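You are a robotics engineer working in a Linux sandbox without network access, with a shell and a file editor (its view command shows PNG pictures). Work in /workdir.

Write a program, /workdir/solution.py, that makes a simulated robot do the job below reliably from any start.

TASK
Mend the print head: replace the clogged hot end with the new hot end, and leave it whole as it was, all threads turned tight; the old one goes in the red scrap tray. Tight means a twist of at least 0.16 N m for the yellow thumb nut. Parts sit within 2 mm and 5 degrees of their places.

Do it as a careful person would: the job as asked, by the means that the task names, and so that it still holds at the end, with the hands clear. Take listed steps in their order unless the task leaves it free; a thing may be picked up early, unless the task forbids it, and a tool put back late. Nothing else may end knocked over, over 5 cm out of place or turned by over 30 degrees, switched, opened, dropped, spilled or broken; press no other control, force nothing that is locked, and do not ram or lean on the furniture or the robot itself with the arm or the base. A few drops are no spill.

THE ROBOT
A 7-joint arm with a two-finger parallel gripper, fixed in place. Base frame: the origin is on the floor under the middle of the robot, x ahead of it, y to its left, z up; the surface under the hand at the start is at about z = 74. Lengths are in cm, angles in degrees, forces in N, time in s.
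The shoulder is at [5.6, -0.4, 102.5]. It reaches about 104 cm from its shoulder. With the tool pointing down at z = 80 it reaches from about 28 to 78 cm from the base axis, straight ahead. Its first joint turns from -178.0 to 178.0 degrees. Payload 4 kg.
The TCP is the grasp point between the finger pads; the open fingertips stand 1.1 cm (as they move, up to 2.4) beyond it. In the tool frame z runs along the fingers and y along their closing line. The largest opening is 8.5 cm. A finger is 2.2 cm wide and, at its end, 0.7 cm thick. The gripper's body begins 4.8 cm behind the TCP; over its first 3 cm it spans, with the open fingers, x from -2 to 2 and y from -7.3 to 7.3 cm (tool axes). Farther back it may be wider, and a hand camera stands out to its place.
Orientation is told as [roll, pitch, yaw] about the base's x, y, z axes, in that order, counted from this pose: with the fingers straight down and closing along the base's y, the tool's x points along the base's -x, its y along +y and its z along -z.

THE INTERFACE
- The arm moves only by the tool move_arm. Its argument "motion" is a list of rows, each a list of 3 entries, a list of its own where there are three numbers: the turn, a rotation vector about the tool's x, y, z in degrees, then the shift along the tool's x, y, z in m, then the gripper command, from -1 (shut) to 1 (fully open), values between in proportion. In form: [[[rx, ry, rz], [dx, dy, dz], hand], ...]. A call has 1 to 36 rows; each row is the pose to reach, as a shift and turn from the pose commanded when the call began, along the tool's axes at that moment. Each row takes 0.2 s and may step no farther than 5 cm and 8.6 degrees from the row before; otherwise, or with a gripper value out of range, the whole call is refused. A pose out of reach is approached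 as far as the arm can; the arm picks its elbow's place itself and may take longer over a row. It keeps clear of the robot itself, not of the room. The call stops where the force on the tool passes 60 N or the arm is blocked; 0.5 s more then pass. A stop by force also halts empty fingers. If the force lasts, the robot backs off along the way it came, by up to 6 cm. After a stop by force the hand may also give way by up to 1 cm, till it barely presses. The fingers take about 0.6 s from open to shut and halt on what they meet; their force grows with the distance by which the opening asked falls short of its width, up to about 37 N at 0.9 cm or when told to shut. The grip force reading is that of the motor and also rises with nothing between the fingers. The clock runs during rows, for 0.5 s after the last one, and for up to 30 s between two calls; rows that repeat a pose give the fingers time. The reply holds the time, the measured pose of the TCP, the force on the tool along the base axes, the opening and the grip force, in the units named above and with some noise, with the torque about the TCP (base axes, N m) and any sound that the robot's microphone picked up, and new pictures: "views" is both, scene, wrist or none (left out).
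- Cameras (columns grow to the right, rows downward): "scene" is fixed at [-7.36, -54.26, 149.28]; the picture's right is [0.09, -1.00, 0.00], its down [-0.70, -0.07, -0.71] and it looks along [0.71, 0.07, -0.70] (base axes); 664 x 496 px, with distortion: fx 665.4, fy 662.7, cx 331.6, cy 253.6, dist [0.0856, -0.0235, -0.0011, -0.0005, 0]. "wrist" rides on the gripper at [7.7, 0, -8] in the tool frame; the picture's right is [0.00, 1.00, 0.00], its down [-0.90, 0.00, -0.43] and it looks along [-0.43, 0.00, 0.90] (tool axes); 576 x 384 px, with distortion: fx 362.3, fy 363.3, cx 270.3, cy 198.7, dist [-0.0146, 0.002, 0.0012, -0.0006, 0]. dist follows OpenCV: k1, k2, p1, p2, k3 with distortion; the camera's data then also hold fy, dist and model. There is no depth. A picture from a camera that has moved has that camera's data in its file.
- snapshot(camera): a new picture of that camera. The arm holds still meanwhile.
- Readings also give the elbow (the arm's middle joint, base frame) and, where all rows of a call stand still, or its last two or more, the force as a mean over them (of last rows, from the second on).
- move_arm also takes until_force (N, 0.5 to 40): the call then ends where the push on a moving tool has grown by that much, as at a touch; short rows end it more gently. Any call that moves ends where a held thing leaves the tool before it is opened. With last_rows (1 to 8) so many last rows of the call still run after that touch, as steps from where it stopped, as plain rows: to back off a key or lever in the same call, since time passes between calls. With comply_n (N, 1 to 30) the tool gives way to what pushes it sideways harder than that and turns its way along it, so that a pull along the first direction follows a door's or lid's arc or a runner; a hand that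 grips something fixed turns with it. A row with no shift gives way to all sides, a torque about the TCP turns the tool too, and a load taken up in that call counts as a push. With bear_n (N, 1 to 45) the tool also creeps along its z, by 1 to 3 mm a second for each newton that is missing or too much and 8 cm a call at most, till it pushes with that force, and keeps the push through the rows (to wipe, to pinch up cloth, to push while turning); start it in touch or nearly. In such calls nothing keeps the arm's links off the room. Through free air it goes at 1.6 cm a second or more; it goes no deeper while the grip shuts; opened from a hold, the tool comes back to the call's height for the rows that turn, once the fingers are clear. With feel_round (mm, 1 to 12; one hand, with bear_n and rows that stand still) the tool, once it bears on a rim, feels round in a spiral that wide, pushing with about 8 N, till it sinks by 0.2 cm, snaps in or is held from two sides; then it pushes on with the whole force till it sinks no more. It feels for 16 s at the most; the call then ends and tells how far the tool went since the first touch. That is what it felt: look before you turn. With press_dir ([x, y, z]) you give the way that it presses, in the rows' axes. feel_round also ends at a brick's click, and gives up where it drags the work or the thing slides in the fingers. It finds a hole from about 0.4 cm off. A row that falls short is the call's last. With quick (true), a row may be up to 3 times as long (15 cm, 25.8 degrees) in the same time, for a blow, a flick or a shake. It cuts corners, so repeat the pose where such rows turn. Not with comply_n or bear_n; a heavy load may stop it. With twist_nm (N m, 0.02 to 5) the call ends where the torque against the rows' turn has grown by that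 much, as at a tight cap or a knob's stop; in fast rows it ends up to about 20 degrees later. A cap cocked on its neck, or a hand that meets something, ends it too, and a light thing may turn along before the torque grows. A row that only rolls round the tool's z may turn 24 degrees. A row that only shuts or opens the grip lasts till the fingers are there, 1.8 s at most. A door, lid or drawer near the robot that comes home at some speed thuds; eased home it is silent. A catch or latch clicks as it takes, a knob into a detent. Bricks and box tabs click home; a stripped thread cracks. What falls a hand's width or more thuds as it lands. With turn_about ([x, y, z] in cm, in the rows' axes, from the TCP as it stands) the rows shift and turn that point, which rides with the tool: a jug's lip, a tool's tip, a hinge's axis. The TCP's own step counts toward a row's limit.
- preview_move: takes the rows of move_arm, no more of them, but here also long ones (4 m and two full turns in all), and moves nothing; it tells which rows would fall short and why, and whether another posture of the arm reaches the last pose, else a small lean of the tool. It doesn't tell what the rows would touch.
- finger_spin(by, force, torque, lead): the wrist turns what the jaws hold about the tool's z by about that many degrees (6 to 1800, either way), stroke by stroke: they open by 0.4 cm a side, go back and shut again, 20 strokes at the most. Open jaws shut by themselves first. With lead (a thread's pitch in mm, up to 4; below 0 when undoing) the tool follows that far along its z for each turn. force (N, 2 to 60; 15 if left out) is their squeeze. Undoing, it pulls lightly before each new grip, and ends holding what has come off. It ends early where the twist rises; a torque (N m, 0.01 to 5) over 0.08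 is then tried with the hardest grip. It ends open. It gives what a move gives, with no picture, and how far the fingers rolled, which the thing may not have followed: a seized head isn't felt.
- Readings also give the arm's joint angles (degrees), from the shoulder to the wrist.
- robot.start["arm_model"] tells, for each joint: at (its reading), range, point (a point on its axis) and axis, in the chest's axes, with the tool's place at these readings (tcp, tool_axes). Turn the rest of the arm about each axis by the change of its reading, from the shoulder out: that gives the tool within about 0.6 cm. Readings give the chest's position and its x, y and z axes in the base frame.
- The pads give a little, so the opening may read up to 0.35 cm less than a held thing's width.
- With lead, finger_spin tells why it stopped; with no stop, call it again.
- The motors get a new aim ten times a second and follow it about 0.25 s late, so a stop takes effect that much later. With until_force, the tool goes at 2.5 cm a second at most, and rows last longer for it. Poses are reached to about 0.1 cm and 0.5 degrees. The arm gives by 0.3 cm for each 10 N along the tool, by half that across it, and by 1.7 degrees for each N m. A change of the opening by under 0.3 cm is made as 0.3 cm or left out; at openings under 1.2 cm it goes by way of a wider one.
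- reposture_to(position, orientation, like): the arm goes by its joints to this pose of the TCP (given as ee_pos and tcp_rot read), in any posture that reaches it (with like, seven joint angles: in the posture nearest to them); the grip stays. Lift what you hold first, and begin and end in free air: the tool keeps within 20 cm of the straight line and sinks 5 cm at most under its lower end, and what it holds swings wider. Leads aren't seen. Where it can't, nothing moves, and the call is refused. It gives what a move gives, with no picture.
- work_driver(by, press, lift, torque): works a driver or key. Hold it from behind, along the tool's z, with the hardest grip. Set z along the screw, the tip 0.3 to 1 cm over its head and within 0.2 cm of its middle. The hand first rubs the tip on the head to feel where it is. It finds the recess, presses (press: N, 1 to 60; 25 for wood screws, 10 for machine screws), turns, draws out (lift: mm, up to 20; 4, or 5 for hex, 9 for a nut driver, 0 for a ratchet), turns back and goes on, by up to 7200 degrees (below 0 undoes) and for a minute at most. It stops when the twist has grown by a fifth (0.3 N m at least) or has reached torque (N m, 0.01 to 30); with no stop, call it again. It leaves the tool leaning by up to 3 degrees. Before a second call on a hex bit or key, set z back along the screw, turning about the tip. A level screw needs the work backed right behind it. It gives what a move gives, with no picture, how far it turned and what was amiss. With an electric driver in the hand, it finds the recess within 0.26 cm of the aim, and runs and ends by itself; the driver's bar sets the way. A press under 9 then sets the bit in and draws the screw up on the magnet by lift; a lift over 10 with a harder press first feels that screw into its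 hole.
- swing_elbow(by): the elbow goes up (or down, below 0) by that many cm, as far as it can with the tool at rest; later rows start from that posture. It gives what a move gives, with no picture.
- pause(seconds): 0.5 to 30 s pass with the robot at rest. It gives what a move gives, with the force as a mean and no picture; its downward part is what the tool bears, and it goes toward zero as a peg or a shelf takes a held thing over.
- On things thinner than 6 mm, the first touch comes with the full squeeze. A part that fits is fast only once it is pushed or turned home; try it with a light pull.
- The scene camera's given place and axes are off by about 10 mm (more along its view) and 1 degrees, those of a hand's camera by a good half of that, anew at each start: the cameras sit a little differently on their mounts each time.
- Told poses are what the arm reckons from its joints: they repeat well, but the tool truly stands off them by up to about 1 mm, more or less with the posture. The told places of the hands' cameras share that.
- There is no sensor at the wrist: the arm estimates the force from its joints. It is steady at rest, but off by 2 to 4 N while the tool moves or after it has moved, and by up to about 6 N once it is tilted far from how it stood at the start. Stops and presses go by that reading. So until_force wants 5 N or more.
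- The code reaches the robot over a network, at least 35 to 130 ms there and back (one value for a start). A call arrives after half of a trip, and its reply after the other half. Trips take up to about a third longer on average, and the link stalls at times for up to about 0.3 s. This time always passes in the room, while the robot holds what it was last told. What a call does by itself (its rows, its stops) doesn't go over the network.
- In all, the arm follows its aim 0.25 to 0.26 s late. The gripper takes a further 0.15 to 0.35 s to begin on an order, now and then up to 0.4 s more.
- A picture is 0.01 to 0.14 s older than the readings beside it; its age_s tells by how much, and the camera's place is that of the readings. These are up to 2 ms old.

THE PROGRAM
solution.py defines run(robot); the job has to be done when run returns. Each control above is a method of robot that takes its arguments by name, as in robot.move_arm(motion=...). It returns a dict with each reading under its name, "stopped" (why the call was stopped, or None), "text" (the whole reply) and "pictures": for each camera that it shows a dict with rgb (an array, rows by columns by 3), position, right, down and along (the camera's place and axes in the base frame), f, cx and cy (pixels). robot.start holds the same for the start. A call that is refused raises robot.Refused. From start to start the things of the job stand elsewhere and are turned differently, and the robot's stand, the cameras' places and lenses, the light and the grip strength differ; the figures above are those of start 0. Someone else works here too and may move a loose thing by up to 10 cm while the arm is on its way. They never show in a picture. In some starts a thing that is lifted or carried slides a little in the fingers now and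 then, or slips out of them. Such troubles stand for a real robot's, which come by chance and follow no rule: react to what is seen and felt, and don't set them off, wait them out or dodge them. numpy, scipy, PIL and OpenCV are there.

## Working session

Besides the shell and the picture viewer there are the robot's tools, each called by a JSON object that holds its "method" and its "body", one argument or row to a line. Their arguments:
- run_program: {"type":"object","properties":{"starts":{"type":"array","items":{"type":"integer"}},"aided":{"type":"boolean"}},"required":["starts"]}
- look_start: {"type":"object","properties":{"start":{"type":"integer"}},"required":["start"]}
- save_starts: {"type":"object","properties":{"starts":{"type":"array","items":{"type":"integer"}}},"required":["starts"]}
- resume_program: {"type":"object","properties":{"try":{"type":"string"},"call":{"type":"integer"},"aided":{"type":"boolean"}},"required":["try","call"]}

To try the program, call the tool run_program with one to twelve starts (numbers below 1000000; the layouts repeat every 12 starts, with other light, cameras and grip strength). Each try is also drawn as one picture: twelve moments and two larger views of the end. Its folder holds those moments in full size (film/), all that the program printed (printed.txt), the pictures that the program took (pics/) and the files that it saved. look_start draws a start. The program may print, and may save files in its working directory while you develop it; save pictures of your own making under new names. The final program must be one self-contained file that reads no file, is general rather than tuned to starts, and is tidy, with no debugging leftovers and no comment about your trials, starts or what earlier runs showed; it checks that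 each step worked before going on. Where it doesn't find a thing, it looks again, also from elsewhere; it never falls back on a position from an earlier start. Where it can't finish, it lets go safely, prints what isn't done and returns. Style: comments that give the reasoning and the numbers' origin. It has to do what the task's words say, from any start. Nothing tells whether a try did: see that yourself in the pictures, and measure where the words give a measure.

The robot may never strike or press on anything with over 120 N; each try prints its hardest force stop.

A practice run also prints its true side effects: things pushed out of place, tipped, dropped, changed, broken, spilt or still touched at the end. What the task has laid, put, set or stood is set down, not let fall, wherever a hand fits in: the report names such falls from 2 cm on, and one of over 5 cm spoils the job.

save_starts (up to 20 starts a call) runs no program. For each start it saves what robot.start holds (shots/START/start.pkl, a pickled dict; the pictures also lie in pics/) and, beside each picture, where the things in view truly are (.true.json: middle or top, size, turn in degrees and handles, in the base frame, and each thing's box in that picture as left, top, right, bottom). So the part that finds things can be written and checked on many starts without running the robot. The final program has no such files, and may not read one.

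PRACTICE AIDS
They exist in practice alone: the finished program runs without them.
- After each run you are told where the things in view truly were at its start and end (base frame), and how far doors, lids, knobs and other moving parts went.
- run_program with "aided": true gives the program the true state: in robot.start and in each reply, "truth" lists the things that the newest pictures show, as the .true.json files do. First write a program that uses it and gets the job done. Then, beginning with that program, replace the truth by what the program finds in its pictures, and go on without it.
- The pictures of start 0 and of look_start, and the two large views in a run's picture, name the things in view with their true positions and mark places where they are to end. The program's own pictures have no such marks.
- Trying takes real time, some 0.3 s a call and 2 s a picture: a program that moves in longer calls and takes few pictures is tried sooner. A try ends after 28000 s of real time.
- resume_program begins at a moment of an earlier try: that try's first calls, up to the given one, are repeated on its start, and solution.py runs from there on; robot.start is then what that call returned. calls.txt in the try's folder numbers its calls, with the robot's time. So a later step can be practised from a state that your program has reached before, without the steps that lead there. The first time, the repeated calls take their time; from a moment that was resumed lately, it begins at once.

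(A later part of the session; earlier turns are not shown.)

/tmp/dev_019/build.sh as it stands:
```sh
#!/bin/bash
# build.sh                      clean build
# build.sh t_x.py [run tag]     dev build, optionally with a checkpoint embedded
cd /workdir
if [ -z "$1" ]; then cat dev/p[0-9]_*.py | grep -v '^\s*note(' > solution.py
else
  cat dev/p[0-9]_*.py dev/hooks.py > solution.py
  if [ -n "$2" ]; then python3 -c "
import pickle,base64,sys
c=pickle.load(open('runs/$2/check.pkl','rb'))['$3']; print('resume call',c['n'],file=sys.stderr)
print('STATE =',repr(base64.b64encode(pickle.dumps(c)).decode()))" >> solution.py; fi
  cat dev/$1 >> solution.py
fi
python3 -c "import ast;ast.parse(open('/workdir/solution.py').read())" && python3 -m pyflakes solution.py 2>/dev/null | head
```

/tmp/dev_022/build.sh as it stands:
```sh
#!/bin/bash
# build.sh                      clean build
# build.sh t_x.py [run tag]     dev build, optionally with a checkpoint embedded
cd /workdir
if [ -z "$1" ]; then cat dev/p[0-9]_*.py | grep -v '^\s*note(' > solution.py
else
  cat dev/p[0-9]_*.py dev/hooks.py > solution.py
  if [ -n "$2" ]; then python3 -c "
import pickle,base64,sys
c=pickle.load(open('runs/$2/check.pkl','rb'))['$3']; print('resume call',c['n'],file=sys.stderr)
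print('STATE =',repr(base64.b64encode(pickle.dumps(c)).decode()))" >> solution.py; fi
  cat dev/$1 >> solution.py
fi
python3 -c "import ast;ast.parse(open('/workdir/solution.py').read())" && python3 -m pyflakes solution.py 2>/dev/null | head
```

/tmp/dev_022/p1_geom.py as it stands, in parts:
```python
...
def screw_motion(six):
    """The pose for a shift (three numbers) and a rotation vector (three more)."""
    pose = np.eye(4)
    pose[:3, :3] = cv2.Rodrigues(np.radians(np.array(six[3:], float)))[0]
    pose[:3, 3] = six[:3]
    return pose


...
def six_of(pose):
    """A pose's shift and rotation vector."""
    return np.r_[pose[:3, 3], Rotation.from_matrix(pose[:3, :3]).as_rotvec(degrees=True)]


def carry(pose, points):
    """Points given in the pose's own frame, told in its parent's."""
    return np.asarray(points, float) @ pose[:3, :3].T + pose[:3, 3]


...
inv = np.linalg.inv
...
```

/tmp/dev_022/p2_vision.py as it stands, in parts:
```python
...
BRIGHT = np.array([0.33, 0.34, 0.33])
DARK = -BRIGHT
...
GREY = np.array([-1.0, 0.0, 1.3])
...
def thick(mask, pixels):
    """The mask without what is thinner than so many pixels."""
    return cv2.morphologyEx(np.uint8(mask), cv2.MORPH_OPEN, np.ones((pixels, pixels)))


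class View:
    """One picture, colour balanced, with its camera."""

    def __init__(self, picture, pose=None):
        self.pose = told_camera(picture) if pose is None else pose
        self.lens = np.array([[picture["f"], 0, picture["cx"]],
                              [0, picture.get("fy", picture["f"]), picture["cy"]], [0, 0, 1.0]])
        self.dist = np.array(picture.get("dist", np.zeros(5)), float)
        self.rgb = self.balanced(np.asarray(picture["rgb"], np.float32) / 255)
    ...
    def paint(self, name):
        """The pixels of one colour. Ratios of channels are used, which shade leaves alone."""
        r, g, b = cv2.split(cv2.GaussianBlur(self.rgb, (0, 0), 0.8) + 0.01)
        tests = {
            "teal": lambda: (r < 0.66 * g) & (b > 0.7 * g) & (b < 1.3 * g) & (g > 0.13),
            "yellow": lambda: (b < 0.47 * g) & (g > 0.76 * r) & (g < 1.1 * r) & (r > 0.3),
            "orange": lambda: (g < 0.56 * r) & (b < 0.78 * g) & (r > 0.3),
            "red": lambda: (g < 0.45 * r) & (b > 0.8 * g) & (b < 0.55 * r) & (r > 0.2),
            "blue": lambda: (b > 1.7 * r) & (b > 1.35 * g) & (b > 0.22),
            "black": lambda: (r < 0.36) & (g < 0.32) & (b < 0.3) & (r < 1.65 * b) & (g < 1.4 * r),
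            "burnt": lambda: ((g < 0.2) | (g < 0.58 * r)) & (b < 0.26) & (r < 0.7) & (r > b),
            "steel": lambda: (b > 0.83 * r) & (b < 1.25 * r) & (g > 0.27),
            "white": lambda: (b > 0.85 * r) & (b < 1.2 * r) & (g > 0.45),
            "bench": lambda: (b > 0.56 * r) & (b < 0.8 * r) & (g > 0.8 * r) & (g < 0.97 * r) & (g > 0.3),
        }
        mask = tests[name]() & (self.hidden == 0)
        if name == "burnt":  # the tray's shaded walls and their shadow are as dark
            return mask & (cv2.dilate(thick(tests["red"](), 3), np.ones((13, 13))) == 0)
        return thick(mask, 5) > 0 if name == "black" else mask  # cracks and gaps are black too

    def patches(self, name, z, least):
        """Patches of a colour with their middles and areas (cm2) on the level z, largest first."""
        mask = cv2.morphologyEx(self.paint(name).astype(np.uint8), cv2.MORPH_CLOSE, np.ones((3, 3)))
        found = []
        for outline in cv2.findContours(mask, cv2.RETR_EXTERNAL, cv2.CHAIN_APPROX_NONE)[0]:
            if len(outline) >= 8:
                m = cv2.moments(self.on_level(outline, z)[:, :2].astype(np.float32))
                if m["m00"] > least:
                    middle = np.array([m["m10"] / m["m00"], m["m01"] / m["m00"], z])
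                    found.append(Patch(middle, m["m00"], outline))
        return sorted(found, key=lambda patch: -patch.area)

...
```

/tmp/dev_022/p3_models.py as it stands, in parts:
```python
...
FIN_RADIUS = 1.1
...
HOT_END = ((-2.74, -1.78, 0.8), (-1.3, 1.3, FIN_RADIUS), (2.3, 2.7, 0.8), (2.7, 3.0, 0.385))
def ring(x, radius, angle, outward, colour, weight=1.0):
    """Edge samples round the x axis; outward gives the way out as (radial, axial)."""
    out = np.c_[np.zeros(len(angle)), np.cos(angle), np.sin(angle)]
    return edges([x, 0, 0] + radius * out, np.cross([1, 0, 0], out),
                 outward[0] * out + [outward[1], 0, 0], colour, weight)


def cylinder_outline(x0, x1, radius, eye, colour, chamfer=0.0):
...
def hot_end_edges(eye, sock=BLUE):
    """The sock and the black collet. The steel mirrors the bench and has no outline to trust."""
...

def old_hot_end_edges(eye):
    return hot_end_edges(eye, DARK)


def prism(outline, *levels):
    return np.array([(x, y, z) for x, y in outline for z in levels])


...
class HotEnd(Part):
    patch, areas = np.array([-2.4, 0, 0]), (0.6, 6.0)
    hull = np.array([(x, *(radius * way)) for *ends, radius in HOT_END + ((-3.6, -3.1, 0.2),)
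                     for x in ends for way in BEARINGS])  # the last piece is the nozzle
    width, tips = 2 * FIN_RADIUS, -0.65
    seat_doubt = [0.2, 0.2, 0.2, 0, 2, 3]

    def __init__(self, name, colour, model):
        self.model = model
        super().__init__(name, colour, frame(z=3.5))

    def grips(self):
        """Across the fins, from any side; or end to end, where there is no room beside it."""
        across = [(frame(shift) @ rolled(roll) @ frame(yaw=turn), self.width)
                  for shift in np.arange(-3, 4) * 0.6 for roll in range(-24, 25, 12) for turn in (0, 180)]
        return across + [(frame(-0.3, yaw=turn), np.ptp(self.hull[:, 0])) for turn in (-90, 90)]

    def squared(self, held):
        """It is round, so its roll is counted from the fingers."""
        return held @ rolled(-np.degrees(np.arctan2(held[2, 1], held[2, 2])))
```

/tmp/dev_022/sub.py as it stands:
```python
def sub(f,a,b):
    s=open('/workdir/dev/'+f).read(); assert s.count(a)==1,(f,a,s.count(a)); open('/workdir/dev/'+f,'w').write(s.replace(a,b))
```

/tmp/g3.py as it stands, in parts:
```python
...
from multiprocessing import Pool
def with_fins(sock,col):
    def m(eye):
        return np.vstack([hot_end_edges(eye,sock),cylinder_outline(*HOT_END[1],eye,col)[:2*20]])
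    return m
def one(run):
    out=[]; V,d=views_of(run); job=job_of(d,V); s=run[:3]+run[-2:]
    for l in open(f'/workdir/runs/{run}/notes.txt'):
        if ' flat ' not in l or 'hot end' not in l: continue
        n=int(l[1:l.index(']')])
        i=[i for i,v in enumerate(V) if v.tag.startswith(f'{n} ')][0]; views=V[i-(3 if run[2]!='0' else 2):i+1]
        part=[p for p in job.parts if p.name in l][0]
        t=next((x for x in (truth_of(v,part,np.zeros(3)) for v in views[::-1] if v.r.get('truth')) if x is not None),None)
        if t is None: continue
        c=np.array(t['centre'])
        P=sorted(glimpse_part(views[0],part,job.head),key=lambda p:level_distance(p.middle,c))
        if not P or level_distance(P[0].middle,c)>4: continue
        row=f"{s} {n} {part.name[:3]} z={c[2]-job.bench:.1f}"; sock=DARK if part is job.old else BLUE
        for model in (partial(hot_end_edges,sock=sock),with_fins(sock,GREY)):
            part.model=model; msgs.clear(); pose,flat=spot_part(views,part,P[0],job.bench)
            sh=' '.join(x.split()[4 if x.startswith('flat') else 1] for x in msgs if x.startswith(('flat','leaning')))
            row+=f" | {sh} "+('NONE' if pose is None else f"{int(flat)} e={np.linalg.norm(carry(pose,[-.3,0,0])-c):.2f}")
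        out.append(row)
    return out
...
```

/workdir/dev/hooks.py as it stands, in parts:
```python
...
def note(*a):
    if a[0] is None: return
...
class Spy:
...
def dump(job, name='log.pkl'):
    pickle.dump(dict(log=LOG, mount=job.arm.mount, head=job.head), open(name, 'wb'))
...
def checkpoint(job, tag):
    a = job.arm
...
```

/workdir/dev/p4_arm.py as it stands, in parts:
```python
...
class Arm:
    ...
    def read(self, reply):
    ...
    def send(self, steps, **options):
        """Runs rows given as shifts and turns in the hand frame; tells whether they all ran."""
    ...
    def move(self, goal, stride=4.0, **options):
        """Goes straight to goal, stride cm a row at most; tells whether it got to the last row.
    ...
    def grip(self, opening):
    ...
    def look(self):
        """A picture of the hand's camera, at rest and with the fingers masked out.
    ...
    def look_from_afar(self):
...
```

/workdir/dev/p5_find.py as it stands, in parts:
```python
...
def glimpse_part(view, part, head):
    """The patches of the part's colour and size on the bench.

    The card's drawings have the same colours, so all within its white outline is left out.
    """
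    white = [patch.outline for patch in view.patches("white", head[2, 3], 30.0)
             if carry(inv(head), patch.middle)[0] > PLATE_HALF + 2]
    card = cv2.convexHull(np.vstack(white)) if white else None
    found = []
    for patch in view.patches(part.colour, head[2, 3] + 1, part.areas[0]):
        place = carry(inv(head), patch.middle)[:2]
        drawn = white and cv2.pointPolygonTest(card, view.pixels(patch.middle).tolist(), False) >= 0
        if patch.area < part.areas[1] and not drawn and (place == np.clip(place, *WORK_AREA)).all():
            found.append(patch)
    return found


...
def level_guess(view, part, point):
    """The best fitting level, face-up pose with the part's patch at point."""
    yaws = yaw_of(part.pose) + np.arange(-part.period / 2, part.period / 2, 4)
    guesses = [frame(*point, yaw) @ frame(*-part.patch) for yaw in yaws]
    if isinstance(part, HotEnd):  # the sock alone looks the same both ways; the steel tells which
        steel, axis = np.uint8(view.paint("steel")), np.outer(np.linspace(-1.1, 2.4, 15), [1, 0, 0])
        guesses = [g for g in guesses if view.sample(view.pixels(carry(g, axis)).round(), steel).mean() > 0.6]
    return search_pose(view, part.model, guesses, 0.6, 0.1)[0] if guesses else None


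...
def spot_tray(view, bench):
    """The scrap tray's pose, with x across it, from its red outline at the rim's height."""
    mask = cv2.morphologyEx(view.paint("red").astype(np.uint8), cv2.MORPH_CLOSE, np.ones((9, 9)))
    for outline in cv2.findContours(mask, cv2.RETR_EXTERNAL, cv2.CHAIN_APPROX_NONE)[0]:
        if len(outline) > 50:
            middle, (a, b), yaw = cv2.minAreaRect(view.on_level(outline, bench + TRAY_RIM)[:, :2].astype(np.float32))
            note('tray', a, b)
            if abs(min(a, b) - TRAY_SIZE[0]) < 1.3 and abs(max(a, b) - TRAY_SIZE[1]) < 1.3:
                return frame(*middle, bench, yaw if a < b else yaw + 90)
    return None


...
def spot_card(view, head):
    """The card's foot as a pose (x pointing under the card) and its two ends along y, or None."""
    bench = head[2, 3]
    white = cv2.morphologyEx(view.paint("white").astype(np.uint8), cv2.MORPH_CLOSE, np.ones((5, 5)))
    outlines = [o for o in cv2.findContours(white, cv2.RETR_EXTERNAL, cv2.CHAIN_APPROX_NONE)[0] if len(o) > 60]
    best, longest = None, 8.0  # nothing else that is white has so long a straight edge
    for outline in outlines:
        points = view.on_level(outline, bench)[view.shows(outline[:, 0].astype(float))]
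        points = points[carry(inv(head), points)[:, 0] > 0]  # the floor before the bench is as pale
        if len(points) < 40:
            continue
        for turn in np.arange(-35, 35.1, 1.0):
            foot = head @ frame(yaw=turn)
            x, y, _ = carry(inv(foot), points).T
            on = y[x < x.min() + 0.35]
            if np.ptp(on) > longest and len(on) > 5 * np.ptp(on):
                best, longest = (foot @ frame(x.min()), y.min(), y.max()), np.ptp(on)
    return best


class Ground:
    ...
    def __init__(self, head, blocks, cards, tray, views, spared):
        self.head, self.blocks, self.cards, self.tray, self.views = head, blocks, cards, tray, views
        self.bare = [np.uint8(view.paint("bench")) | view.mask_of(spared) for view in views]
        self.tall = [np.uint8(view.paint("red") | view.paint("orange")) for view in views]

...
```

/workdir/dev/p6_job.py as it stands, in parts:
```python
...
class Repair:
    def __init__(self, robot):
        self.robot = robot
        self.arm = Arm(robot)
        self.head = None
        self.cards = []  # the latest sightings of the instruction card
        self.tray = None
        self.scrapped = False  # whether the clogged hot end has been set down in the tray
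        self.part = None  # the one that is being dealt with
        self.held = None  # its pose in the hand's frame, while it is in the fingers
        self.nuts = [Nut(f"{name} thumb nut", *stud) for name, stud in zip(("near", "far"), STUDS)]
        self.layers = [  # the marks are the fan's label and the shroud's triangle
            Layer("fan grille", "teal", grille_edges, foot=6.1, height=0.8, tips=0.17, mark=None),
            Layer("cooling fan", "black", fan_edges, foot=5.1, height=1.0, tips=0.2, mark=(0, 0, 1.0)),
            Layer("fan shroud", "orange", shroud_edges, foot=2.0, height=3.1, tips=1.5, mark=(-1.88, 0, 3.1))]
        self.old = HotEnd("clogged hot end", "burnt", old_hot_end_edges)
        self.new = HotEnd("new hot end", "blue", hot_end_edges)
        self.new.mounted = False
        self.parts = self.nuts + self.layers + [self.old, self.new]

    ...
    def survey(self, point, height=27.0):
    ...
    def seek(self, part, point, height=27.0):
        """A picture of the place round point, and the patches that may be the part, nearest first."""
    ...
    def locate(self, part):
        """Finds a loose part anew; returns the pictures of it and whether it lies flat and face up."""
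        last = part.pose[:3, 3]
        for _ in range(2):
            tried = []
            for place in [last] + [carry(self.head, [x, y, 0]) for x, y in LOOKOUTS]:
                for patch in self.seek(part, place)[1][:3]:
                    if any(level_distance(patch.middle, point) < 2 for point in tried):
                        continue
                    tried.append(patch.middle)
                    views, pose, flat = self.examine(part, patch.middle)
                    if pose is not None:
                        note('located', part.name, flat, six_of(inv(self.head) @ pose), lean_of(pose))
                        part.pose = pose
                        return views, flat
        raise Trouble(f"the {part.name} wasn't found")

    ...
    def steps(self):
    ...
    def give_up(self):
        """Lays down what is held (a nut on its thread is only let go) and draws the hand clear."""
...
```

View /tmp/a.png

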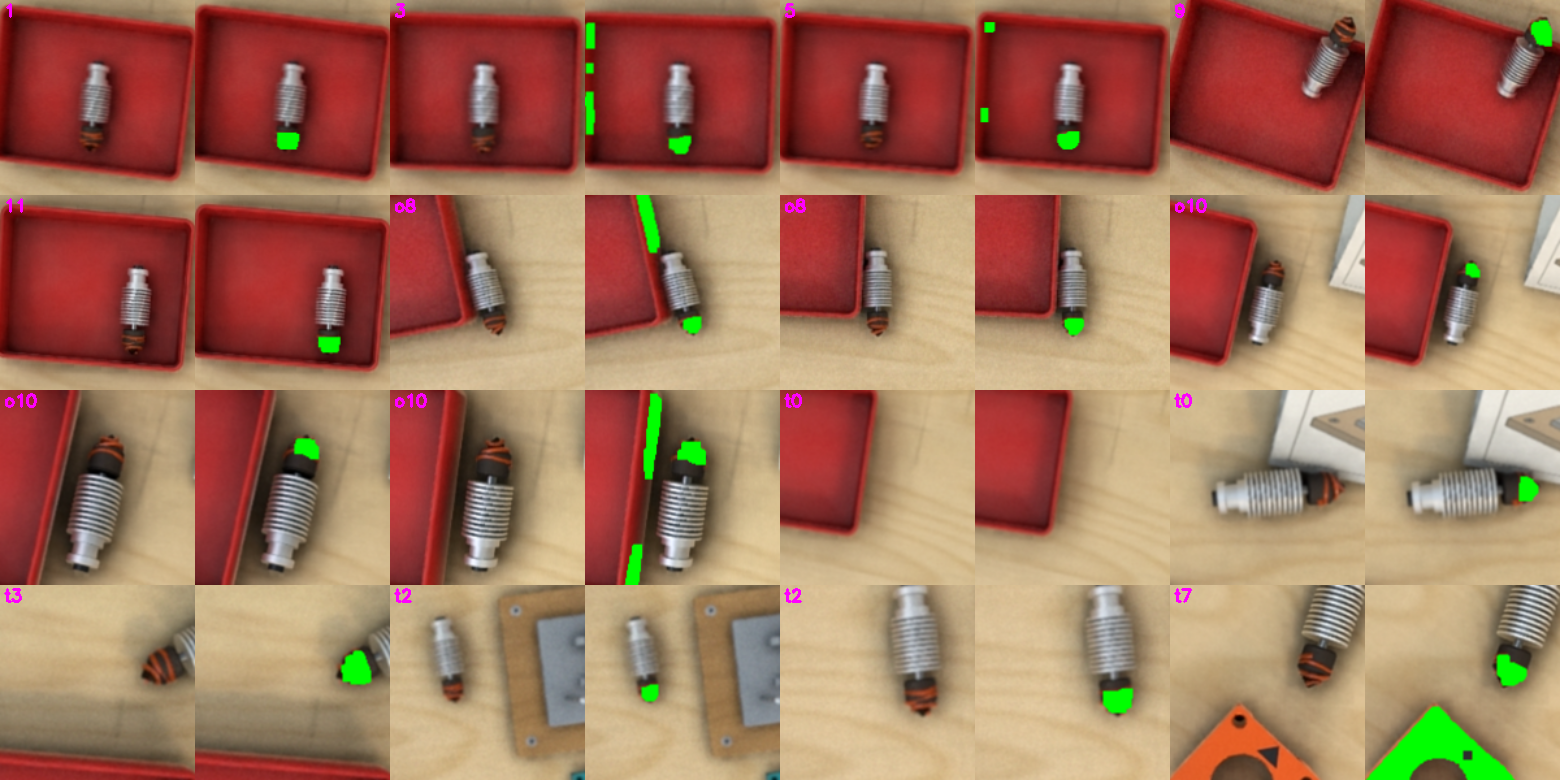

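```bash
cd /workdir; python3 - <<'E'
import sys; sys.path.insert(0,'dev')
from sub import sub
sub('p2_vision.py','''"burnt": lambda: ((g < 0.2) | (g < 0.58 * r)) & (b < 0.26) & (r < 0.7) & (r > b),''','''"rust": lambda: (g < 0.64 * r) & (b < 0.78 * g) & (r > 0.25),''')
sub('p2_vision.py',"""        if name == "burnt":  # the tray's shaded walls and their shadow are as dark
            return mask & (cv2.dilate(thick(tests["red"](), 3), np.ones((13, 13))) == 0)
        return thick(mask, 5) > 0 if name == "black" else mask  # cracks and gaps are black too
""","""        if name == "rust":  # the strands of plastic on the clogged nozzle, joined into one patch
            mask = joined(mask, 7)
        if name in ("rust", "black"):  # rims and cracks have these colours too
            mask = thick(mask, 6)
        return np.uint8(mask)
""")
sub('p2_vision.py','''class View:''','''def joined(mask, pixels):
    """The mask with gaps of up to so many pixels filled."""
    return cv2.morphologyEx(np.uint8(mask), cv2.MORPH_CLOSE, np.ones((pixels, pixels)))


def outlines_of(mask):
    return cv2.findContours(mask, cv2.RETR_EXTERNAL, cv2.CHAIN_APPROX_NONE)[0]


class View:''')
sub('p2_vision.py',"""        mask = cv2.morphologyEx(self.paint(name).astype(np.uint8), cv2.MORPH_CLOSE, np.ones((3, 3)))
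        found = []
        for outline in cv2.findContours(mask, cv2.RETR_EXTERNAL, cv2.CHAIN_APPROX_NONE)[0]:""","""        found = []
        for outline in outlines_of(joined(self.paint(name), 3)):""")
sub('p5_find.py',"""    mask = cv2.morphologyEx(view.paint("red").astype(np.uint8), cv2.MORPH_CLOSE, np.ones((9, 9)))
    for outline in cv2.findContours(mask, cv2.RETR_EXTERNAL, cv2.CHAIN_APPROX_NONE)[0]:""","""    for outline in outlines_of(joined(view.paint("red"), 9)):""")
sub('p5_find.py',"""    white = cv2.morphologyEx(view.paint("white").astype(np.uint8), cv2.MORPH_CLOSE, np.ones((5, 5)))
    outlines = [o for o in cv2.findContours(white, cv2.RETR_EXTERNAL, cv2.CHAIN_APPROX_NONE)[0] if len(o) > 60]
""","""    outlines = [outline for outline in outlines_of(joined(view.paint("white"), 5)) if len(outline) > 60]
""")
sub('p5_find.py','np.uint8(view.paint("steel")), np','view.paint("steel"), np')
sub('p5_find.py','np.uint8(view.paint("bench")) |','view.paint("bench") |')
sub('p5_find.py','np.uint8(view.paint("red") | view.paint("orange"))','view.paint("red") | view.paint("orange")')
sub('p3_models.py',"    patch, areas = np.array([-2.4, 0, 0]), (0.6, 6.0)\n","    areas = (0.6, 6.0)\n")
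sub('p3_models.py',"""    def __init__(self, name, colour, model):
        self.model = model
""","""    def __init__(self, name, colour, model, patch):
        self.model, self.patch = model, np.array([patch, 0, 0])
""")
sub('p6_job.py','"burnt", old_hot_end_edges)','"rust", old_hot_end_edges, patch=-2.8)')
sub('p6_job.py','"blue", hot_end_edges)','"blue", hot_end_edges, patch=-2.4)')
sub('p6_job.py',"for patch in self.seek(part, place)[1][:3]:","for patch in self.seek(part, place)[1][:6]:")
s=open('/tmp/g3.py').read()
a=s.index('def with_fins'); b=s.index('def one')
s=s[:a]+'''def m1(eye):
    r=hot_end_edges(eye,DARK); return r[r[:,0]>-2.75]
def m2(eye):
    r=m1(eye); return np.vstack([r, cylinder_outline(1.75,2.25,0.6,eye,GREY)[:0], ring(-1.35,1.1,np.arctan2(eye[2],eye[1])+np.linspace(-.6,.6,13),(1,-1),BRIGHT)][:3 if eye[0]>-1.3 else 2])
'''+s[b:]
s=s.replace("'hot end' not in l","'clogged' not in l").replace("(partial(hot_end_edges,sock=sock),with_fins(sock,GREY))","(old_hot_end_edges,m1,m2)").replace("02[01]_","02[012]_")
open('/tmp/g3.py','w').write(s)
E
time python3 /tmp/g3.py
```

```text
020t2 691 clo z=1.1 | 0.94 0.74 1 e=0.05 | 0.98 0.8 1 e=0.04 | 0.98 0.78 1 e=0.04
020t3 408 clo z=1.0 | 0.58 0.67 0 e=0.96 | 0.84 0.87 1 e=0.21 | 0.84 0.87 1 e=0.21
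020t3 441 clo z=1.0 | 0.89 0.75 1 e=0.18 | 0.99 0.92 1 e=0.17 | 0.99 0.92 1 e=0.17
020t7 585 clo z=1.0 | 0.87 0.75 1 e=0.09 | 0.91 0.88 1 e=0.07 | 0.91 0.88 1 e=0.07
021t1 575 clo z=1.1 | 0.75 0.76 1 e=0.05 | 0.85 0.84 1 e=0.04 | 0.85 0.84 1 e=0.04
021t1 601 clo z=1.1 | 0.71 0.73 1 e=0.03 | 0.85 0.85 1 e=0.03 | 0.85 0.85 1 e=0.03
021t1 637 clo z=1.1 | 0.77 0.74 1 e=0.04 | 0.92 0.83 1 e=0.05 | 0.92 0.83 1 e=0.05
02110 574 clo z=1.1 | 0.67 0.59 1 e=0.04 | 0.78 0.66 1 e=0.05 | 0.84 0.63 1 e=0.03
02110 673 clo z=1.1 | 0.65 0.55 1 e=0.05 | 0.71 0.58 1 e=0.07 | 0.8 0.62 1 e=0.04
02110 698 clo z=1.1 | 0.64 0.58 1 e=0.02 | 0.73 0.63 1 e=0.04 | 0.78 0.59 1 e=0.03
02110 724 clo z=1.1 | 0.65 0.6 1 e=0.04 | 0.73 0.59 1 e=0.06 | 0.78 0.59 1 e=0.03
02110 766 clo z=1.1 |  NONE |  NONE |  NONE
021t2 591 clo z=1.1 | 0.71 0.71 1 e=0.06 | 0.87 0.71 1 e=0.06 | 0.87 0.75 1 e=0.07
021t2 626 clo z=1.1 | 0.71 0.72 1 e=0.04 | 0.94 0.88 1 e=0.08 | 0.94 0.88 1 e=0.07
021t7 536 clo z=1.0 | 0.79 0.73 1 e=0.09 | 0.86 0.78 1 e=0.10 | 0.85 0.65 1 e=0.09
021t7 584 clo z=1.0 | 0.82 0.7 1 e=0.09 | 0.89 0.81 1 e=0.10 | 0.9 0.82 1 e=0.11
022t0 569 clo z=1.2 | 0.69 0.77 0 e=0.31 | 0.74 0.78 0 e=0.23 | 0.77 0.7 1 e=0.09
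022t0 600 clo z=1.2 | 0.63 0.77 0 e=0.58 | 0.85 0.74 1 e=0.11 | 0.89 0.73 1 e=0.10
022t1 421 clo z=1.1 | 0.71 0.54 1 e=0.08 | 0.8 0.74 1 e=0.06 | 0.81 0.74 1 e=0.06
022t1 430 clo z=1.1 | 0.7 0.6 1 e=0.07 | 0.79 0.8 1 e=0.06 | 0.82 0.8 1 e=0.06
022t1 468 clo z=1.1 | 0.86 0.65 1 e=0.05 | 0.95 0.83 1 e=0.04 | 0.98 0.82 1 e=0.05
02214 551 clo z=1.1 | 0.76 0.69 1 e=0.02 | 0.93 0.68 1 e=0.02 | 0.94 0.7 1 e=0.02
02214 588 clo z=1.1 | 0.77 0.73 1 e=0.04 | 0.93 0.85 1 e=0.05 | 0.89 0.89 1 e=0.07
02222 487 clo z=1.1 | 0.78 0.61 1 e=0.10 | 0.81 0.62 1 e=0.10 | 0.85 0.61 1 e=0.10
02222 522 clo z=1.1 | 0.9 0.8 1 e=0.11 | 0.93 0.87 1 e=0.11 | 0.95 0.83 1 e=0.11
022t3 537 clo z=1.0 | 0.73 0.7 1 e=0.15 | 0.89 0.8 1 e=0.16 | 0.9 0.8 1 e=0.16
022t3 577 clo z=1.0 | 0.79 0.75 1 e=0.16 | 0.89 0.91 1 e=0.17 | 0.9 0.91 1 e=0.17
022t5 622 clo z=1.1 | 0.56 0.68 0 e=0.50 | 0.88 0.68 1 e=0.08 | 0.89 0.68 1 e=0.07
022t5 666 clo z=1.1 | 0.75 0.78 1 e=0.04 | 0.9 0.77 1 e=0.04 | 0.9 0.77 1 e=0.04
022t5 701 clo z=1.1 | 0.73 0.75 1 e=0.04 | 0.88 0.84 1 e=0.05 | 0.89 0.84 1 e=0.05
022t6 430 clo z=1.0 | 0.51 0.47 NONE | 0.64 0.52 1 e=0.16 | 0.64 0.52 1 e=0.16
022t6 449 clo z=1.0 | 0.66 0.5 1 e=0.16 | 0.69 0.5 1 e=0.15 | 0.69 0.51 1 e=0.15
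022t6 483 clo z=1.0 | 0.54 0.59 0 e=0.92 | 0.64 0.59 1 e=0.15 | 0.64 0.59 1 e=0.15
022t6 518 clo z=1.0 | 0.87 0.67 1 e=0.13 | 0.94 0.83 1 e=0.13 | 0.96 0.83 1 e=0.13
022t7 527 clo z=1.0 | 0.81 0.65 1 e=0.11 | 0.9 0.71 1 e=0.10 | 0.96 0.63 1 e=0.11
022t7 564 clo z=1.0 | 0.59 0.71 0 e=0.46 | 0.84 0.8 1 e=0.12 | 0.83 0.8 1 e=0.09
022t8 561 clo z=3.1 | 0.41 0.58 0 e=0.50 | 0.33 0.54 NONE | 0.32 0.52 NONE
022t8 586 clo z=3.1 | 0.26 0.48 NONE | 0.34 0.49 NONE | 0.31 0.51 NONE
022t8 616 clo z=3.1 | 0.41 0.48 NONE | 0.43 0.59 0 e=0.70 | 0.47 0.71 0 e=0.13
022t8 673 clo z=3.1 | 0.4 0.55 NONE | 0.47 0.56 0 e=0.82 | 0.51 0.74 0 e=0.12
022t8 699 clo z=3.1 | 0.4 0.51 NONE | 0.52 0.66 0 e=0.63 | 0.52 0.66 0 e=0.63
022t8 733 clo z=1.1 | 0.79 0.73 1 e=0.04 | 0.91 0.84 1 e=0.04 | 0.94 0.84 1 e=0.04
real	1m44.851s
user	2m51.213s
sys	0m13.803s
```

```bash
cd /workdir; python3 - <<'E'
import sys; sys.path.insert(0,'dev')
from sub import sub
sub('p3_models.py',"""def old_hot_end_edges(eye):
    return hot_end_edges(eye, DARK)
""",'''def old_hot_end_edges(eye):
    """Burnt plastic hides the front of its black sock, but the first fin stands out against the back."""
    rim = hot_end_edges(eye, DARK)
    rim = rim[rim[:, 0] > HOT_END[0][0]]
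    fin = ring(-1.35, FIN_RADIUS, np.arctan2(eye[2], eye[1]) + np.linspace(-0.6, 0.6, 13), (1, -1), BRIGHT)
    return np.vstack([rim, fin]) if eye[0] > -1.3 else rim
''')
E
cat > dev/t_drop2.py <<'E'
def run(robot):
    robot = Spy(robot); job = Repair(robot); arm = job.arm
    rng = np.random.default_rng(int(abs(robot.start['ee_pos'][0] * 100 + robot.start['pictures']['wrist']['f'] * 1000)) + SEED)
    due = [-1]; move = Arm.move
    def dropping(s, goal, stride=4.0, **kw):
        names = []; fr = sys._getframe(1)
        while fr: names.append(fr.f_code.co_name); fr = fr.f_back
        if job.held is not None and not {'unscrew', 'take_stroke', 'comes_along'} & set(names) and np.linalg.norm(goal[:3, 3] - s.aim[:3, 3]) > 0.5:
            due[0] -= 1
            if due[0] == 0:
                s0 = s.aim.copy(); f = rng.uniform(0.1, 0.5 if kw else 1)
                p = s0 @ screw_motion(six_of(inv(s0) @ goal) * [0, 0, 0, f, f, f]); p[:3, 3] = s0[:3, 3] + (goal - s0)[:3, 3] * f
                move(s, p, stride, **kw)
                was = s.opening; s.grip(min(s.width + 0.8, 8.5)); s.send([np.zeros(6)] * 3)
                note('INJECTED', job.part.name, names[:4])
                raise Slipped
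        return move(s, goal, stride, **kw)
    Arm.move = dropping
    try:
        for n, (name, step) in enumerate(job.steps()):
            due[0] = rng.integers(1, 7) if 0 < n < 13 else -1
            step(); note(name); checkpoint(job, f's{n}')
        print('done')
    except Exception as e:
        print(name, repr(e)); note('FAILED', traceback.format_exc())
        due[0] = -1; arm.look(); arm.look_from_afar()
        if job.head is not None:
            job.give_up(); job.survey(carry(job.head, [-8, 0, 0]))
    finally: dump(job)
SEED = 2
E
dev/build.sh t_drop2.py
```

```text
(no output)
```

{"method": "run_program", "body": {
  "starts": [12,13,14,15,16,17,18,19,20,21,22,23],
  "aided": true
}}

```text
start 12: the program ran to its end; ended at 1273 s after 904 calls; force stops 0; side effects: none; picture: runs/023_start12/film.png
truly, at the start (base frame, cm): new hot end middle [40.7, -71.4, 75.1], turned -115.0 degrees; orange fan shroud middle [45.3, -52.3, 77.5], turned -135.0 degrees; black cooling fan middle [45.3, -52.3, 79.6], turned -135.0 degrees; teal fan grille middle [45.3, -52.3, 80.5], turned -135.0 degrees; yellow thumb nut middle [45.3, -49.5, 81.6], turned -135.0 degrees; yellow thumb nut middle [45.3, -55.2, 81.6], turned -135.0 degrees; clogged hot end middle [45.0, -52.1, 77.5], turned -135.0 degrees; red scrap tray top [68.6, -34.6, 74.4], turned -132.0 degrees; spare part rest middle [29.0, -68.6, 75.0], turned -135.0 degrees
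truly, at the end (base frame, cm): new hot end middle [48.2, -32.6, 75.1], turned -135.0 degrees; orange fan shroud middle [25.0, -47.2, 75.5], turned -79.0 degrees; black cooling fan middle [29.1, -38.8, 74.5], turned -135.0 degrees; teal fan grille middle [38.9, -34.7, 74.4], turned -135.0 degrees; yellow thumb nut middle [35.4, -42.5, 75.1], turned 52.0 degrees; yellow thumb nut middle [32.5, -48.0, 74.7], turned 22.0 degrees; clogged hot end middle [68.3, -34.2, 75.5], turned -133.0 degrees; red scrap tray top [68.6, -34.6, 74.4], turned -132.0 degrees; spare part rest middle [29.0, -68.6, 75.0], turned -135.0 degrees; red scrap tray middle [68.6, -34.6, 75.4], turned -132.0 degrees; leaflet middle [65.1, -72.4, 87.3], turned -137.0 degrees
put on the new hot end Trouble("the new hot end won't go into its place")

start 13: the program ran to its end; ended at 1492 s after 1028 calls; force stops 0; side effects: none; picture: runs/023_start13/film.png
truly, at the start (base frame, cm): new hot end middle [76.4, -30.3, 75.1], turned 49.0 degrees; orange fan shroud middle [69.0, -15.0, 77.5], turned -90.0 degrees; black cooling fan middle [69.0, -15.0, 79.6], turned -90.0 degrees; teal fan grille middle [69.0, -15.0, 80.5], turned -90.0 degrees; yellow thumb nut middle [67.0, -13.0, 81.6], turned -90.0 degrees; yellow thumb nut middle [71.0, -17.0, 81.6], turned -90.0 degrees; clogged hot end middle [68.7, -15.0, 77.5], turned -90.0 degrees; red scrap tray top [73.0, 14.0, 74.4], turned -87.0 degrees; red scrap tray middle [73.0, 14.0, 75.4], turned -87.0 degrees
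truly, at the end (base frame, cm): new hot end middle [68.7, -15.0, 77.5], turned 90.0 degrees; orange fan shroud middle [69.0, -15.1, 77.5], turned -90.0 degrees; black cooling fan middle [69.0, -15.1, 79.6], turned -180.0 degrees; teal fan grille middle [69.0, -15.0, 80.5], turned -90.0 degrees; yellow thumb nut middle [59.2, -21.7, 75.1], turned -61.0 degrees; yellow thumb nut middle [56.2, -22.0, 74.7], turned 56.0 degrees; clogged hot end middle [72.1, 13.9, 75.5], turned 93.0 degrees; red scrap tray top [73.0, 14.0, 74.4], turned -87.0 degrees; spare part rest middle [69.0, -38.0, 75.0], turned -90.0 degrees; red scrap tray middle [73.0, 14.0, 75.4], turned -87.0 degrees; leaflet middle [96.6, -13.8, 87.3], turned -84.0 degrees
put on the near thumb nut Trouble('the hand has no room to take the near thumb nut')

start 14: the program ran to its end; ended at 545 s after 304 calls; force stops 0; side effects: none; picture: runs/023_start14/film.png
truly, at the start (base frame, cm): new hot end middle [47.0, -65.6, 75.1], turned -61.0 degrees; orange fan shroud middle [38.2, -59.4, 77.5], turned -135.0 degrees; black cooling fan middle [38.2, -59.4, 79.6], turned -135.0 degrees; teal fan grille middle [38.2, -59.4, 80.5], turned -135.0 degrees; yellow thumb nut middle [38.2, -56.6, 81.6], turned -135.0 degrees; yellow thumb nut middle [38.2, -62.2, 81.6], turned -135.0 degrees; clogged hot end middle [38.0, -59.2, 77.5], turned -135.0 degrees; red scrap tray top [61.5, -41.7, 74.4], turned -132.0 degrees
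truly, at the end (base frame, cm): new hot end middle [47.0, -65.6, 75.1], turned -61.0 degrees; orange fan shroud middle [38.2, -59.4, 77.5], turned -135.0 degrees; black cooling fan middle [38.2, -59.4, 79.6], turned -135.0 degrees; teal fan grille middle [38.2, -59.4, 80.5], turned -135.0 degrees; yellow thumb nut middle [29.6, -51.0, 74.7], turned 22.0 degrees; clogged hot end middle [38.0, -59.2, 77.5], turned -135.0 degrees; red scrap tray top [61.5, -41.7, 74.4], turned -132.0 degrees; spare part rest middle [21.9, -75.7, 75.0], turned -135.0 degrees; red scrap tray middle [61.5, -41.7, 75.4], turned -132.0 degrees; leaflet middle [63.8, -69.3, 87.3], turned -138.0 degrees
take off the far thumb nut Trouble("the far thumb nut wasn't found")

start 15: the program ran to its end; ended at 1829 s after 1164 calls; force stops 0; side effects: none; picture: runs/023_start15/film.png
truly, at the start (base frame, cm): new hot end middle [26.2, -74.7, 75.4], turned -144.0 degrees; orange fan shroud middle [38.2, -59.4, 77.5], turned -135.0 degrees; black cooling fan middle [38.2, -59.4, 79.6], turned -135.0 degrees; teal fan grille middle [38.2, -59.4, 80.5], turned -135.0 degrees; yellow thumb nut middle [38.2, -56.6, 81.6], turned -135.0 degrees; yellow thumb nut middle [38.2, -62.2, 81.6], turned -135.0 degrees; clogged hot end middle [38.0, -59.2, 77.5], turned -135.0 degrees; red scrap tray top [61.5, -41.7, 74.4], turned -132.0 degrees; red scrap tray middle [61.5, -41.7, 75.4], turned -132.0 degrees
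truly, at the end (base frame, cm): new hot end middle [38.0, -59.1, 77.5], turned -135.0 degrees; orange fan shroud middle [38.1, -59.4, 77.5], turned -135.0 degrees; black cooling fan middle [38.2, -59.4, 79.6], turned -135.0 degrees; teal fan grille middle [38.2, -59.4, 80.5], turned -135.0 degrees; yellow thumb nut middle [38.2, -56.6, 81.6], turned 156.0 degrees; yellow thumb nut middle [38.2, -62.2, 81.6], turned 103.0 degrees; clogged hot end middle [60.9, -41.1, 75.5], turned -132.0 degrees; red scrap tray top [61.5, -41.1, 74.4], turned -134.0 degrees; spare part rest middle [32.8, -76.6, 75.0], turned -118.0 degrees; leaflet middle [59.4, -77.7, 87.3], turned -135.0 degrees; red scrap tray middle [61.5, -41.1, 75.4], turned -134.0 degrees
done

start 16: the program ran to its end; ended at 2058 s after 1324 calls; force stops 0; side effects: none; picture: runs/023_start16/film.png
truly, at the start (base frame, cm): new hot end middle [58.2, -31.3, 75.1], turned 164.0 degrees; orange fan shroud middle [69.0, -25.0, 77.5], turned -90.0 degrees; black cooling fan middle [69.0, -25.0, 79.6], turned -90.0 degrees; teal fan grille middle [69.0, -25.0, 80.5], turned -90.0 degrees; yellow thumb nut middle [67.0, -23.0, 81.6], turned -90.0 degrees; yellow thumb nut middle [71.0, -27.0, 81.6], turned -90.0 degrees; clogged hot end middle [68.7, -25.0, 77.5], turned -90.0 degrees; red scrap tray top [73.0, 4.0, 74.4], turned -87.0 degrees
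truly, at the end (base frame, cm): new hot end middle [68.7, -25.0, 77.5], turned -90.0 degrees; orange fan shroud middle [69.0, -25.0, 77.5], turned -90.0 degrees; black cooling fan middle [69.0, -25.0, 79.6], turned -90.0 degrees; teal fan grille middle [68.9, -25.0, 80.5], turned -90.0 degrees; yellow thumb nut middle [67.0, -23.0, 81.6], turned -30.0 degrees; yellow thumb nut middle [71.0, -27.0, 81.6], turned 100.0 degrees; clogged hot end middle [72.6, 3.9, 75.5], turned -87.0 degrees; red scrap tray top [73.0, 4.0, 74.4], turned -87.0 degrees; leaflet middle [92.1, -30.6, 87.3], turned -101.0 degrees; spare part rest middle [69.0, -48.0, 75.0], turned -90.0 degrees; red scrap tray middle [73.0, 4.0, 75.4], turned -87.0 degrees
done

start 17: the program ran to its end; ended at 1540 s after 980 calls; force stops 0; side effects: none; picture: runs/023_start17/film.png
truly, at the start (base frame, cm): new hot end middle [54.1, -28.8, 75.1], turned -127.0 degrees; orange fan shroud middle [69.0, -15.0, 77.5], turned -90.0 degrees; black cooling fan middle [69.0, -15.0, 79.6], turned -90.0 degrees; teal fan grille middle [69.0, -15.0, 80.5], turned -90.0 degrees; yellow thumb nut middle [67.0, -13.0, 81.6], turned -90.0 degrees; yellow thumb nut middle [71.0, -17.0, 81.6], turned -90.0 degrees; clogged hot end middle [68.7, -15.0, 77.5], turned -90.0 degrees; red scrap tray top [73.0, 14.0, 74.4], turned -87.0 degrees; spare part rest middle [62.0, -28.7, 75.0], turned -64.0 degrees
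truly, at the end (base frame, cm): new hot end middle [68.7, -15.0, 77.5], turned -90.0 degrees; orange fan shroud middle [69.0, -15.1, 77.5], turned -90.0 degrees; black cooling fan middle [69.0, -15.0, 79.6], turned -90.0 degrees; teal fan grille middle [69.0, -15.0, 80.5], turned -90.0 degrees; yellow thumb nut middle [67.0, -13.0, 81.6], turned -115.0 degrees; yellow thumb nut middle [71.0, -17.0, 81.6], turned -124.0 degrees; clogged hot end middle [72.2, 13.9, 75.5], turned -87.0 degrees; spare part rest middle [62.0, -28.7, 75.0], turned -64.0 degrees; leaflet middle [94.3, -25.6, 87.3], turned -87.0 degrees; red scrap tray middle [73.0, 14.0, 75.4], turned -87.0 degrees
done

start 18: the program ran to its end; ended at 278 s after 155 calls; force stops 0; side effects: hr nut0 on the floor; picture: runs/023_start18/film.png
truly, at the start (base frame, cm): new hot end middle [16.4, -70.1, 75.1], turned 75.0 degrees; orange fan shroud middle [38.2, -59.4, 77.5], turned -135.0 degrees; black cooling fan middle [38.2, -59.4, 79.6], turned -135.0 degrees; teal fan grille middle [38.2, -59.4, 80.5], turned -135.0 degrees; yellow thumb nut middle [38.2, -56.6, 81.6], turned -135.0 degrees; yellow thumb nut middle [38.2, -62.2, 81.6], turned -135.0 degrees; clogged hot end middle [38.0, -59.2, 77.5], turned -135.0 degrees; red scrap tray top [61.5, -41.7, 74.4], turned -132.0 degrees
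truly, at the end (base frame, cm): new hot end middle [16.4, -70.1, 75.1], turned 75.0 degrees; orange fan shroud middle [38.2, -59.4, 77.5], turned -135.0 degrees; black cooling fan middle [38.2, -59.4, 79.6], turned -135.0 degrees; teal fan grille middle [38.2, -59.4, 80.5], turned -135.0 degrees; yellow thumb nut middle [38.2, -62.2, 81.6], turned -135.0 degrees; clogged hot end middle [38.0, -59.2, 77.5], turned -135.0 degrees; red scrap tray top [61.5, -41.7, 74.4], turned -132.0 degrees; spare part rest middle [18.0, -77.0, 75.0], turned -146.0 degrees; red scrap tray middle [61.5, -41.7, 75.4], turned -132.0 degrees; leaflet middle [49.8, -84.2, 87.3], turned -127.0 degrees
take off the near thumb nut Trouble("the near thumb nut wasn't found")

start 19: the program ran to its end; ended at 829 s after 537 calls; force stops 0; side effects: hr old was dropped, not set down; picture: runs/023_start19/film.png
truly, at the start (base frame, cm): new hot end middle [60.3, -12.8, 75.1], turned 99.0 degrees; orange fan shroud middle [69.0, -5.0, 77.5], turned -90.0 degrees; black cooling fan middle [69.0, -5.0, 79.6], turned -90.0 degrees; teal fan grille middle [69.0, -5.0, 80.5], turned -90.0 degrees; yellow thumb nut middle [67.0, -3.0, 81.6], turned -90.0 degrees; yellow thumb nut middle [71.0, -7.0, 81.6], turned -90.0 degrees; clogged hot end middle [68.7, -5.0, 77.5], turned -90.0 degrees; red scrap tray top [73.0, 24.0, 74.4], turned -87.0 degrees
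truly, at the end (base frame, cm): new hot end middle [60.3, -12.8, 75.1], turned 99.0 degrees; orange fan shroud middle [56.3, 9.1, 75.5], turned -77.0 degrees; black cooling fan middle [51.0, -15.0, 74.5], turned -90.0 degrees; teal fan grille middle [49.0, -5.0, 74.4], turned -90.0 degrees; yellow thumb nut middle [56.7, -5.1, 74.7], turned -114.0 degrees; yellow thumb nut middle [56.9, 0.9, 74.7], turned 68.0 degrees; clogged hot end middle [59.9, 12.0, 75.1], turned -33.0 degrees; red scrap tray top [73.0, 24.0, 74.4], turned -87.0 degrees; spare part rest middle [69.0, -28.0, 75.0], turned -90.0 degrees; red scrap tray middle [73.0, 24.0, 75.4], turned -87.0 degrees; leaflet middle [93.9, -14.9, 87.3], turned -88.0 degrees
lay the clogged hot end in the scrap tray Trouble("the clogged hot end wasn't found")

start 20: the program ran to its end; ended at 1726 s after 1124 calls; force stops 0; side effects: none; picture: runs/023_start20/film.png
truly, at the start (base frame, cm): new hot end middle [70.0, -6.7, 75.3], turned 154.0 degrees; orange fan shroud middle [69.0, -15.0, 77.5], turned -90.0 degrees; black cooling fan middle [69.0, -15.0, 79.6], turned -90.0 degrees; teal fan grille middle [69.0, -15.0, 80.5], turned -90.0 degrees; yellow thumb nut middle [67.0, -13.0, 81.6], turned -90.0 degrees; yellow thumb nut middle [71.0, -17.0, 81.6], turned -90.0 degrees; clogged hot end middle [68.7, -15.0, 77.5], turned -90.0 degrees; red scrap tray top [73.0, 14.0, 74.4], turned -87.0 degrees; red scrap tray middle [73.0, 14.0, 75.4], turned -87.0 degrees
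truly, at the end (base frame, cm): new hot end middle [68.7, -15.0, 77.5], turned -90.0 degrees; orange fan shroud middle [69.0, -15.0, 77.5], turned -90.0 degrees; black cooling fan middle [69.0, -15.0, 79.6], turned -91.0 degrees; teal fan grille middle [69.0, -15.0, 80.5], turned -90.0 degrees; yellow thumb nut middle [67.0, -13.0, 81.6], turned 109.0 degrees; yellow thumb nut middle [71.0, -17.0, 81.6], turned -125.0 degrees; clogged hot end middle [72.2, 13.8, 75.5], turned -87.0 degrees; red scrap tray top [73.0, 14.0, 74.4], turned -87.0 degrees; spare part rest middle [69.0, -38.0, 75.0], turned -90.0 degrees; leaflet middle [96.5, -7.0, 87.3], turned -97.0 degrees; red scrap tray middle [73.0, 14.0, 75.4], turned -87.0 degrees
done

start 21: the program ran to its end; ended at 1212 s after 809 calls; force stops 0; side effects: hr old was dropped, not set down; picture: runs/023_start21/film.png
truly, at the start (base frame, cm): new hot end middle [67.6, -34.7, 75.1], turned 127.0 degrees; orange fan shroud middle [69.0, 0.0, 77.5], turned -90.0 degrees; black cooling fan middle [69.0, 0.0, 79.6], turned -90.0 degrees; teal fan grille middle [69.0, 0.0, 80.5], turned -90.0 degrees; yellow thumb nut middle [67.0, 2.0, 81.6], turned -90.0 degrees; yellow thumb nut middle [71.0, -2.0, 81.6], turned -90.0 degrees; clogged hot end middle [68.7, 0.0, 77.5], turned -90.0 degrees; red scrap tray top [73.0, 29.0, 74.4], turned -87.0 degrees
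truly, at the end (base frame, cm): orange fan shroud middle [47.9, -0.1, 75.5], turned 180.0 degrees; black cooling fan middle [57.2, 8.0, 74.5], turned -90.0 degrees; teal fan grille middle [57.0, -7.9, 74.4], turned -90.0 degrees; yellow thumb nut middle [59.5, 2.4, 74.7], turned 15.0 degrees; yellow thumb nut middle [54.9, 0.0, 74.7], turned 67.0 degrees; clogged hot end middle [76.1, 33.0, 75.5], turned 156.0 degrees; red scrap tray top [73.4, 29.2, 74.4], turned -87.0 degrees; spare part rest middle [69.9, -27.7, 75.0], turned -87.0 degrees; red scrap tray middle [73.4, 29.2, 75.4], turned -87.0 degrees
put on the new hot end Trouble("the new hot end wasn't found")

start 22: the program ran to its end; ended at 1854 s after 1178 calls; force stops 0; side effects: none; picture: runs/023_start22/film.png
truly, at the start (base frame, cm): new hot end middle [66.0, 8.7, 75.1], turned 108.0 degrees; orange fan shroud middle [74.0, 0.0, 77.5], turned -90.0 degrees; black cooling fan middle [74.0, 0.0, 79.6], turned -90.0 degrees; teal fan grille middle [74.0, 0.0, 80.5], turned -90.0 degrees; yellow thumb nut middle [72.0, 2.0, 81.6], turned -90.0 degrees; yellow thumb nut middle [76.0, -2.0, 81.6], turned -90.0 degrees; clogged hot end middle [73.7, 0.0, 77.5], turned -90.0 degrees; red scrap tray top [78.0, 29.0, 74.4], turned -87.0 degrees; spare part rest middle [74.0, -23.0, 75.0], turned -90.0 degrees
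truly, at the end (base frame, cm): new hot end middle [73.7, 0.0, 77.5], turned 90.0 degrees; orange fan shroud middle [74.0, 0.0, 77.5], turned -90.0 degrees; black cooling fan middle [74.0, 0.0, 79.6], turned -90.0 degrees; teal fan grille middle [74.0, 0.0, 80.5], turned -91.0 degrees; yellow thumb nut middle [72.0, 2.0, 81.6], turned 78.0 degrees; yellow thumb nut middle [76.0, -2.0, 81.6], turned 70.0 degrees; clogged hot end middle [77.6, 29.6, 75.5], turned -87.0 degrees; red scrap tray top [78.0, 29.0, 74.4], turned -87.0 degrees; leaflet middle [91.7, -4.4, 87.3], turned -87.0 degrees; spare part rest middle [74.0, -23.0, 75.0], turned -90.0 degrees; red scrap tray middle [78.0, 29.0, 75.4], turned -87.0 degrees
done

start 23: the program ran to its end; ended at 1626 s after 1085 calls; force stops 0; side effects: none; picture: runs/023_start23/film.png
truly, at the start (base frame, cm): new hot end middle [63.1, -29.1, 75.1], turned -155.0 degrees; orange fan shroud middle [69.0, -15.0, 77.5], turned -90.0 degrees; black cooling fan middle [69.0, -15.0, 79.6], turned -90.0 degrees; teal fan grille middle [69.0, -15.0, 80.5], turned -90.0 degrees; yellow thumb nut middle [67.0, -13.0, 81.6], turned -90.0 degrees; yellow thumb nut middle [71.0, -17.0, 81.6], turned -90.0 degrees; clogged hot end middle [68.7, -15.0, 77.5], turned -90.0 degrees; red scrap tray top [73.0, 14.0, 74.4], turned -87.0 degrees; red scrap tray middle [73.0, 14.0, 75.4], turned -87.0 degrees
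truly, at the end (base frame, cm): new hot end middle [68.7, -15.0, 77.5], turned -90.0 degrees; orange fan shroud middle [69.0, -15.1, 77.5], turned -91.0 degrees; black cooling fan middle [69.0, -15.1, 79.6], turned -90.0 degrees; teal fan grille middle [69.0, -15.1, 80.5], turned -90.0 degrees; yellow thumb nut middle [67.0, -13.0, 81.6], turned 19.0 degrees; yellow thumb nut middle [71.0, -17.0, 81.6], turned 128.0 degrees; clogged hot end middle [71.8, 13.9, 75.5], turned -85.0 degrees; red scrap tray top [73.0, 14.0, 74.4], turned -87.0 degrees; spare part rest middle [69.0, -38.0, 75.0], turned -90.0 degrees; leaflet middle [96.4, -15.4, 87.3], turned -86.0 degrees; red scrap tray middle [73.0, 14.0, 75.4], turned -87.0 degrees
done
```

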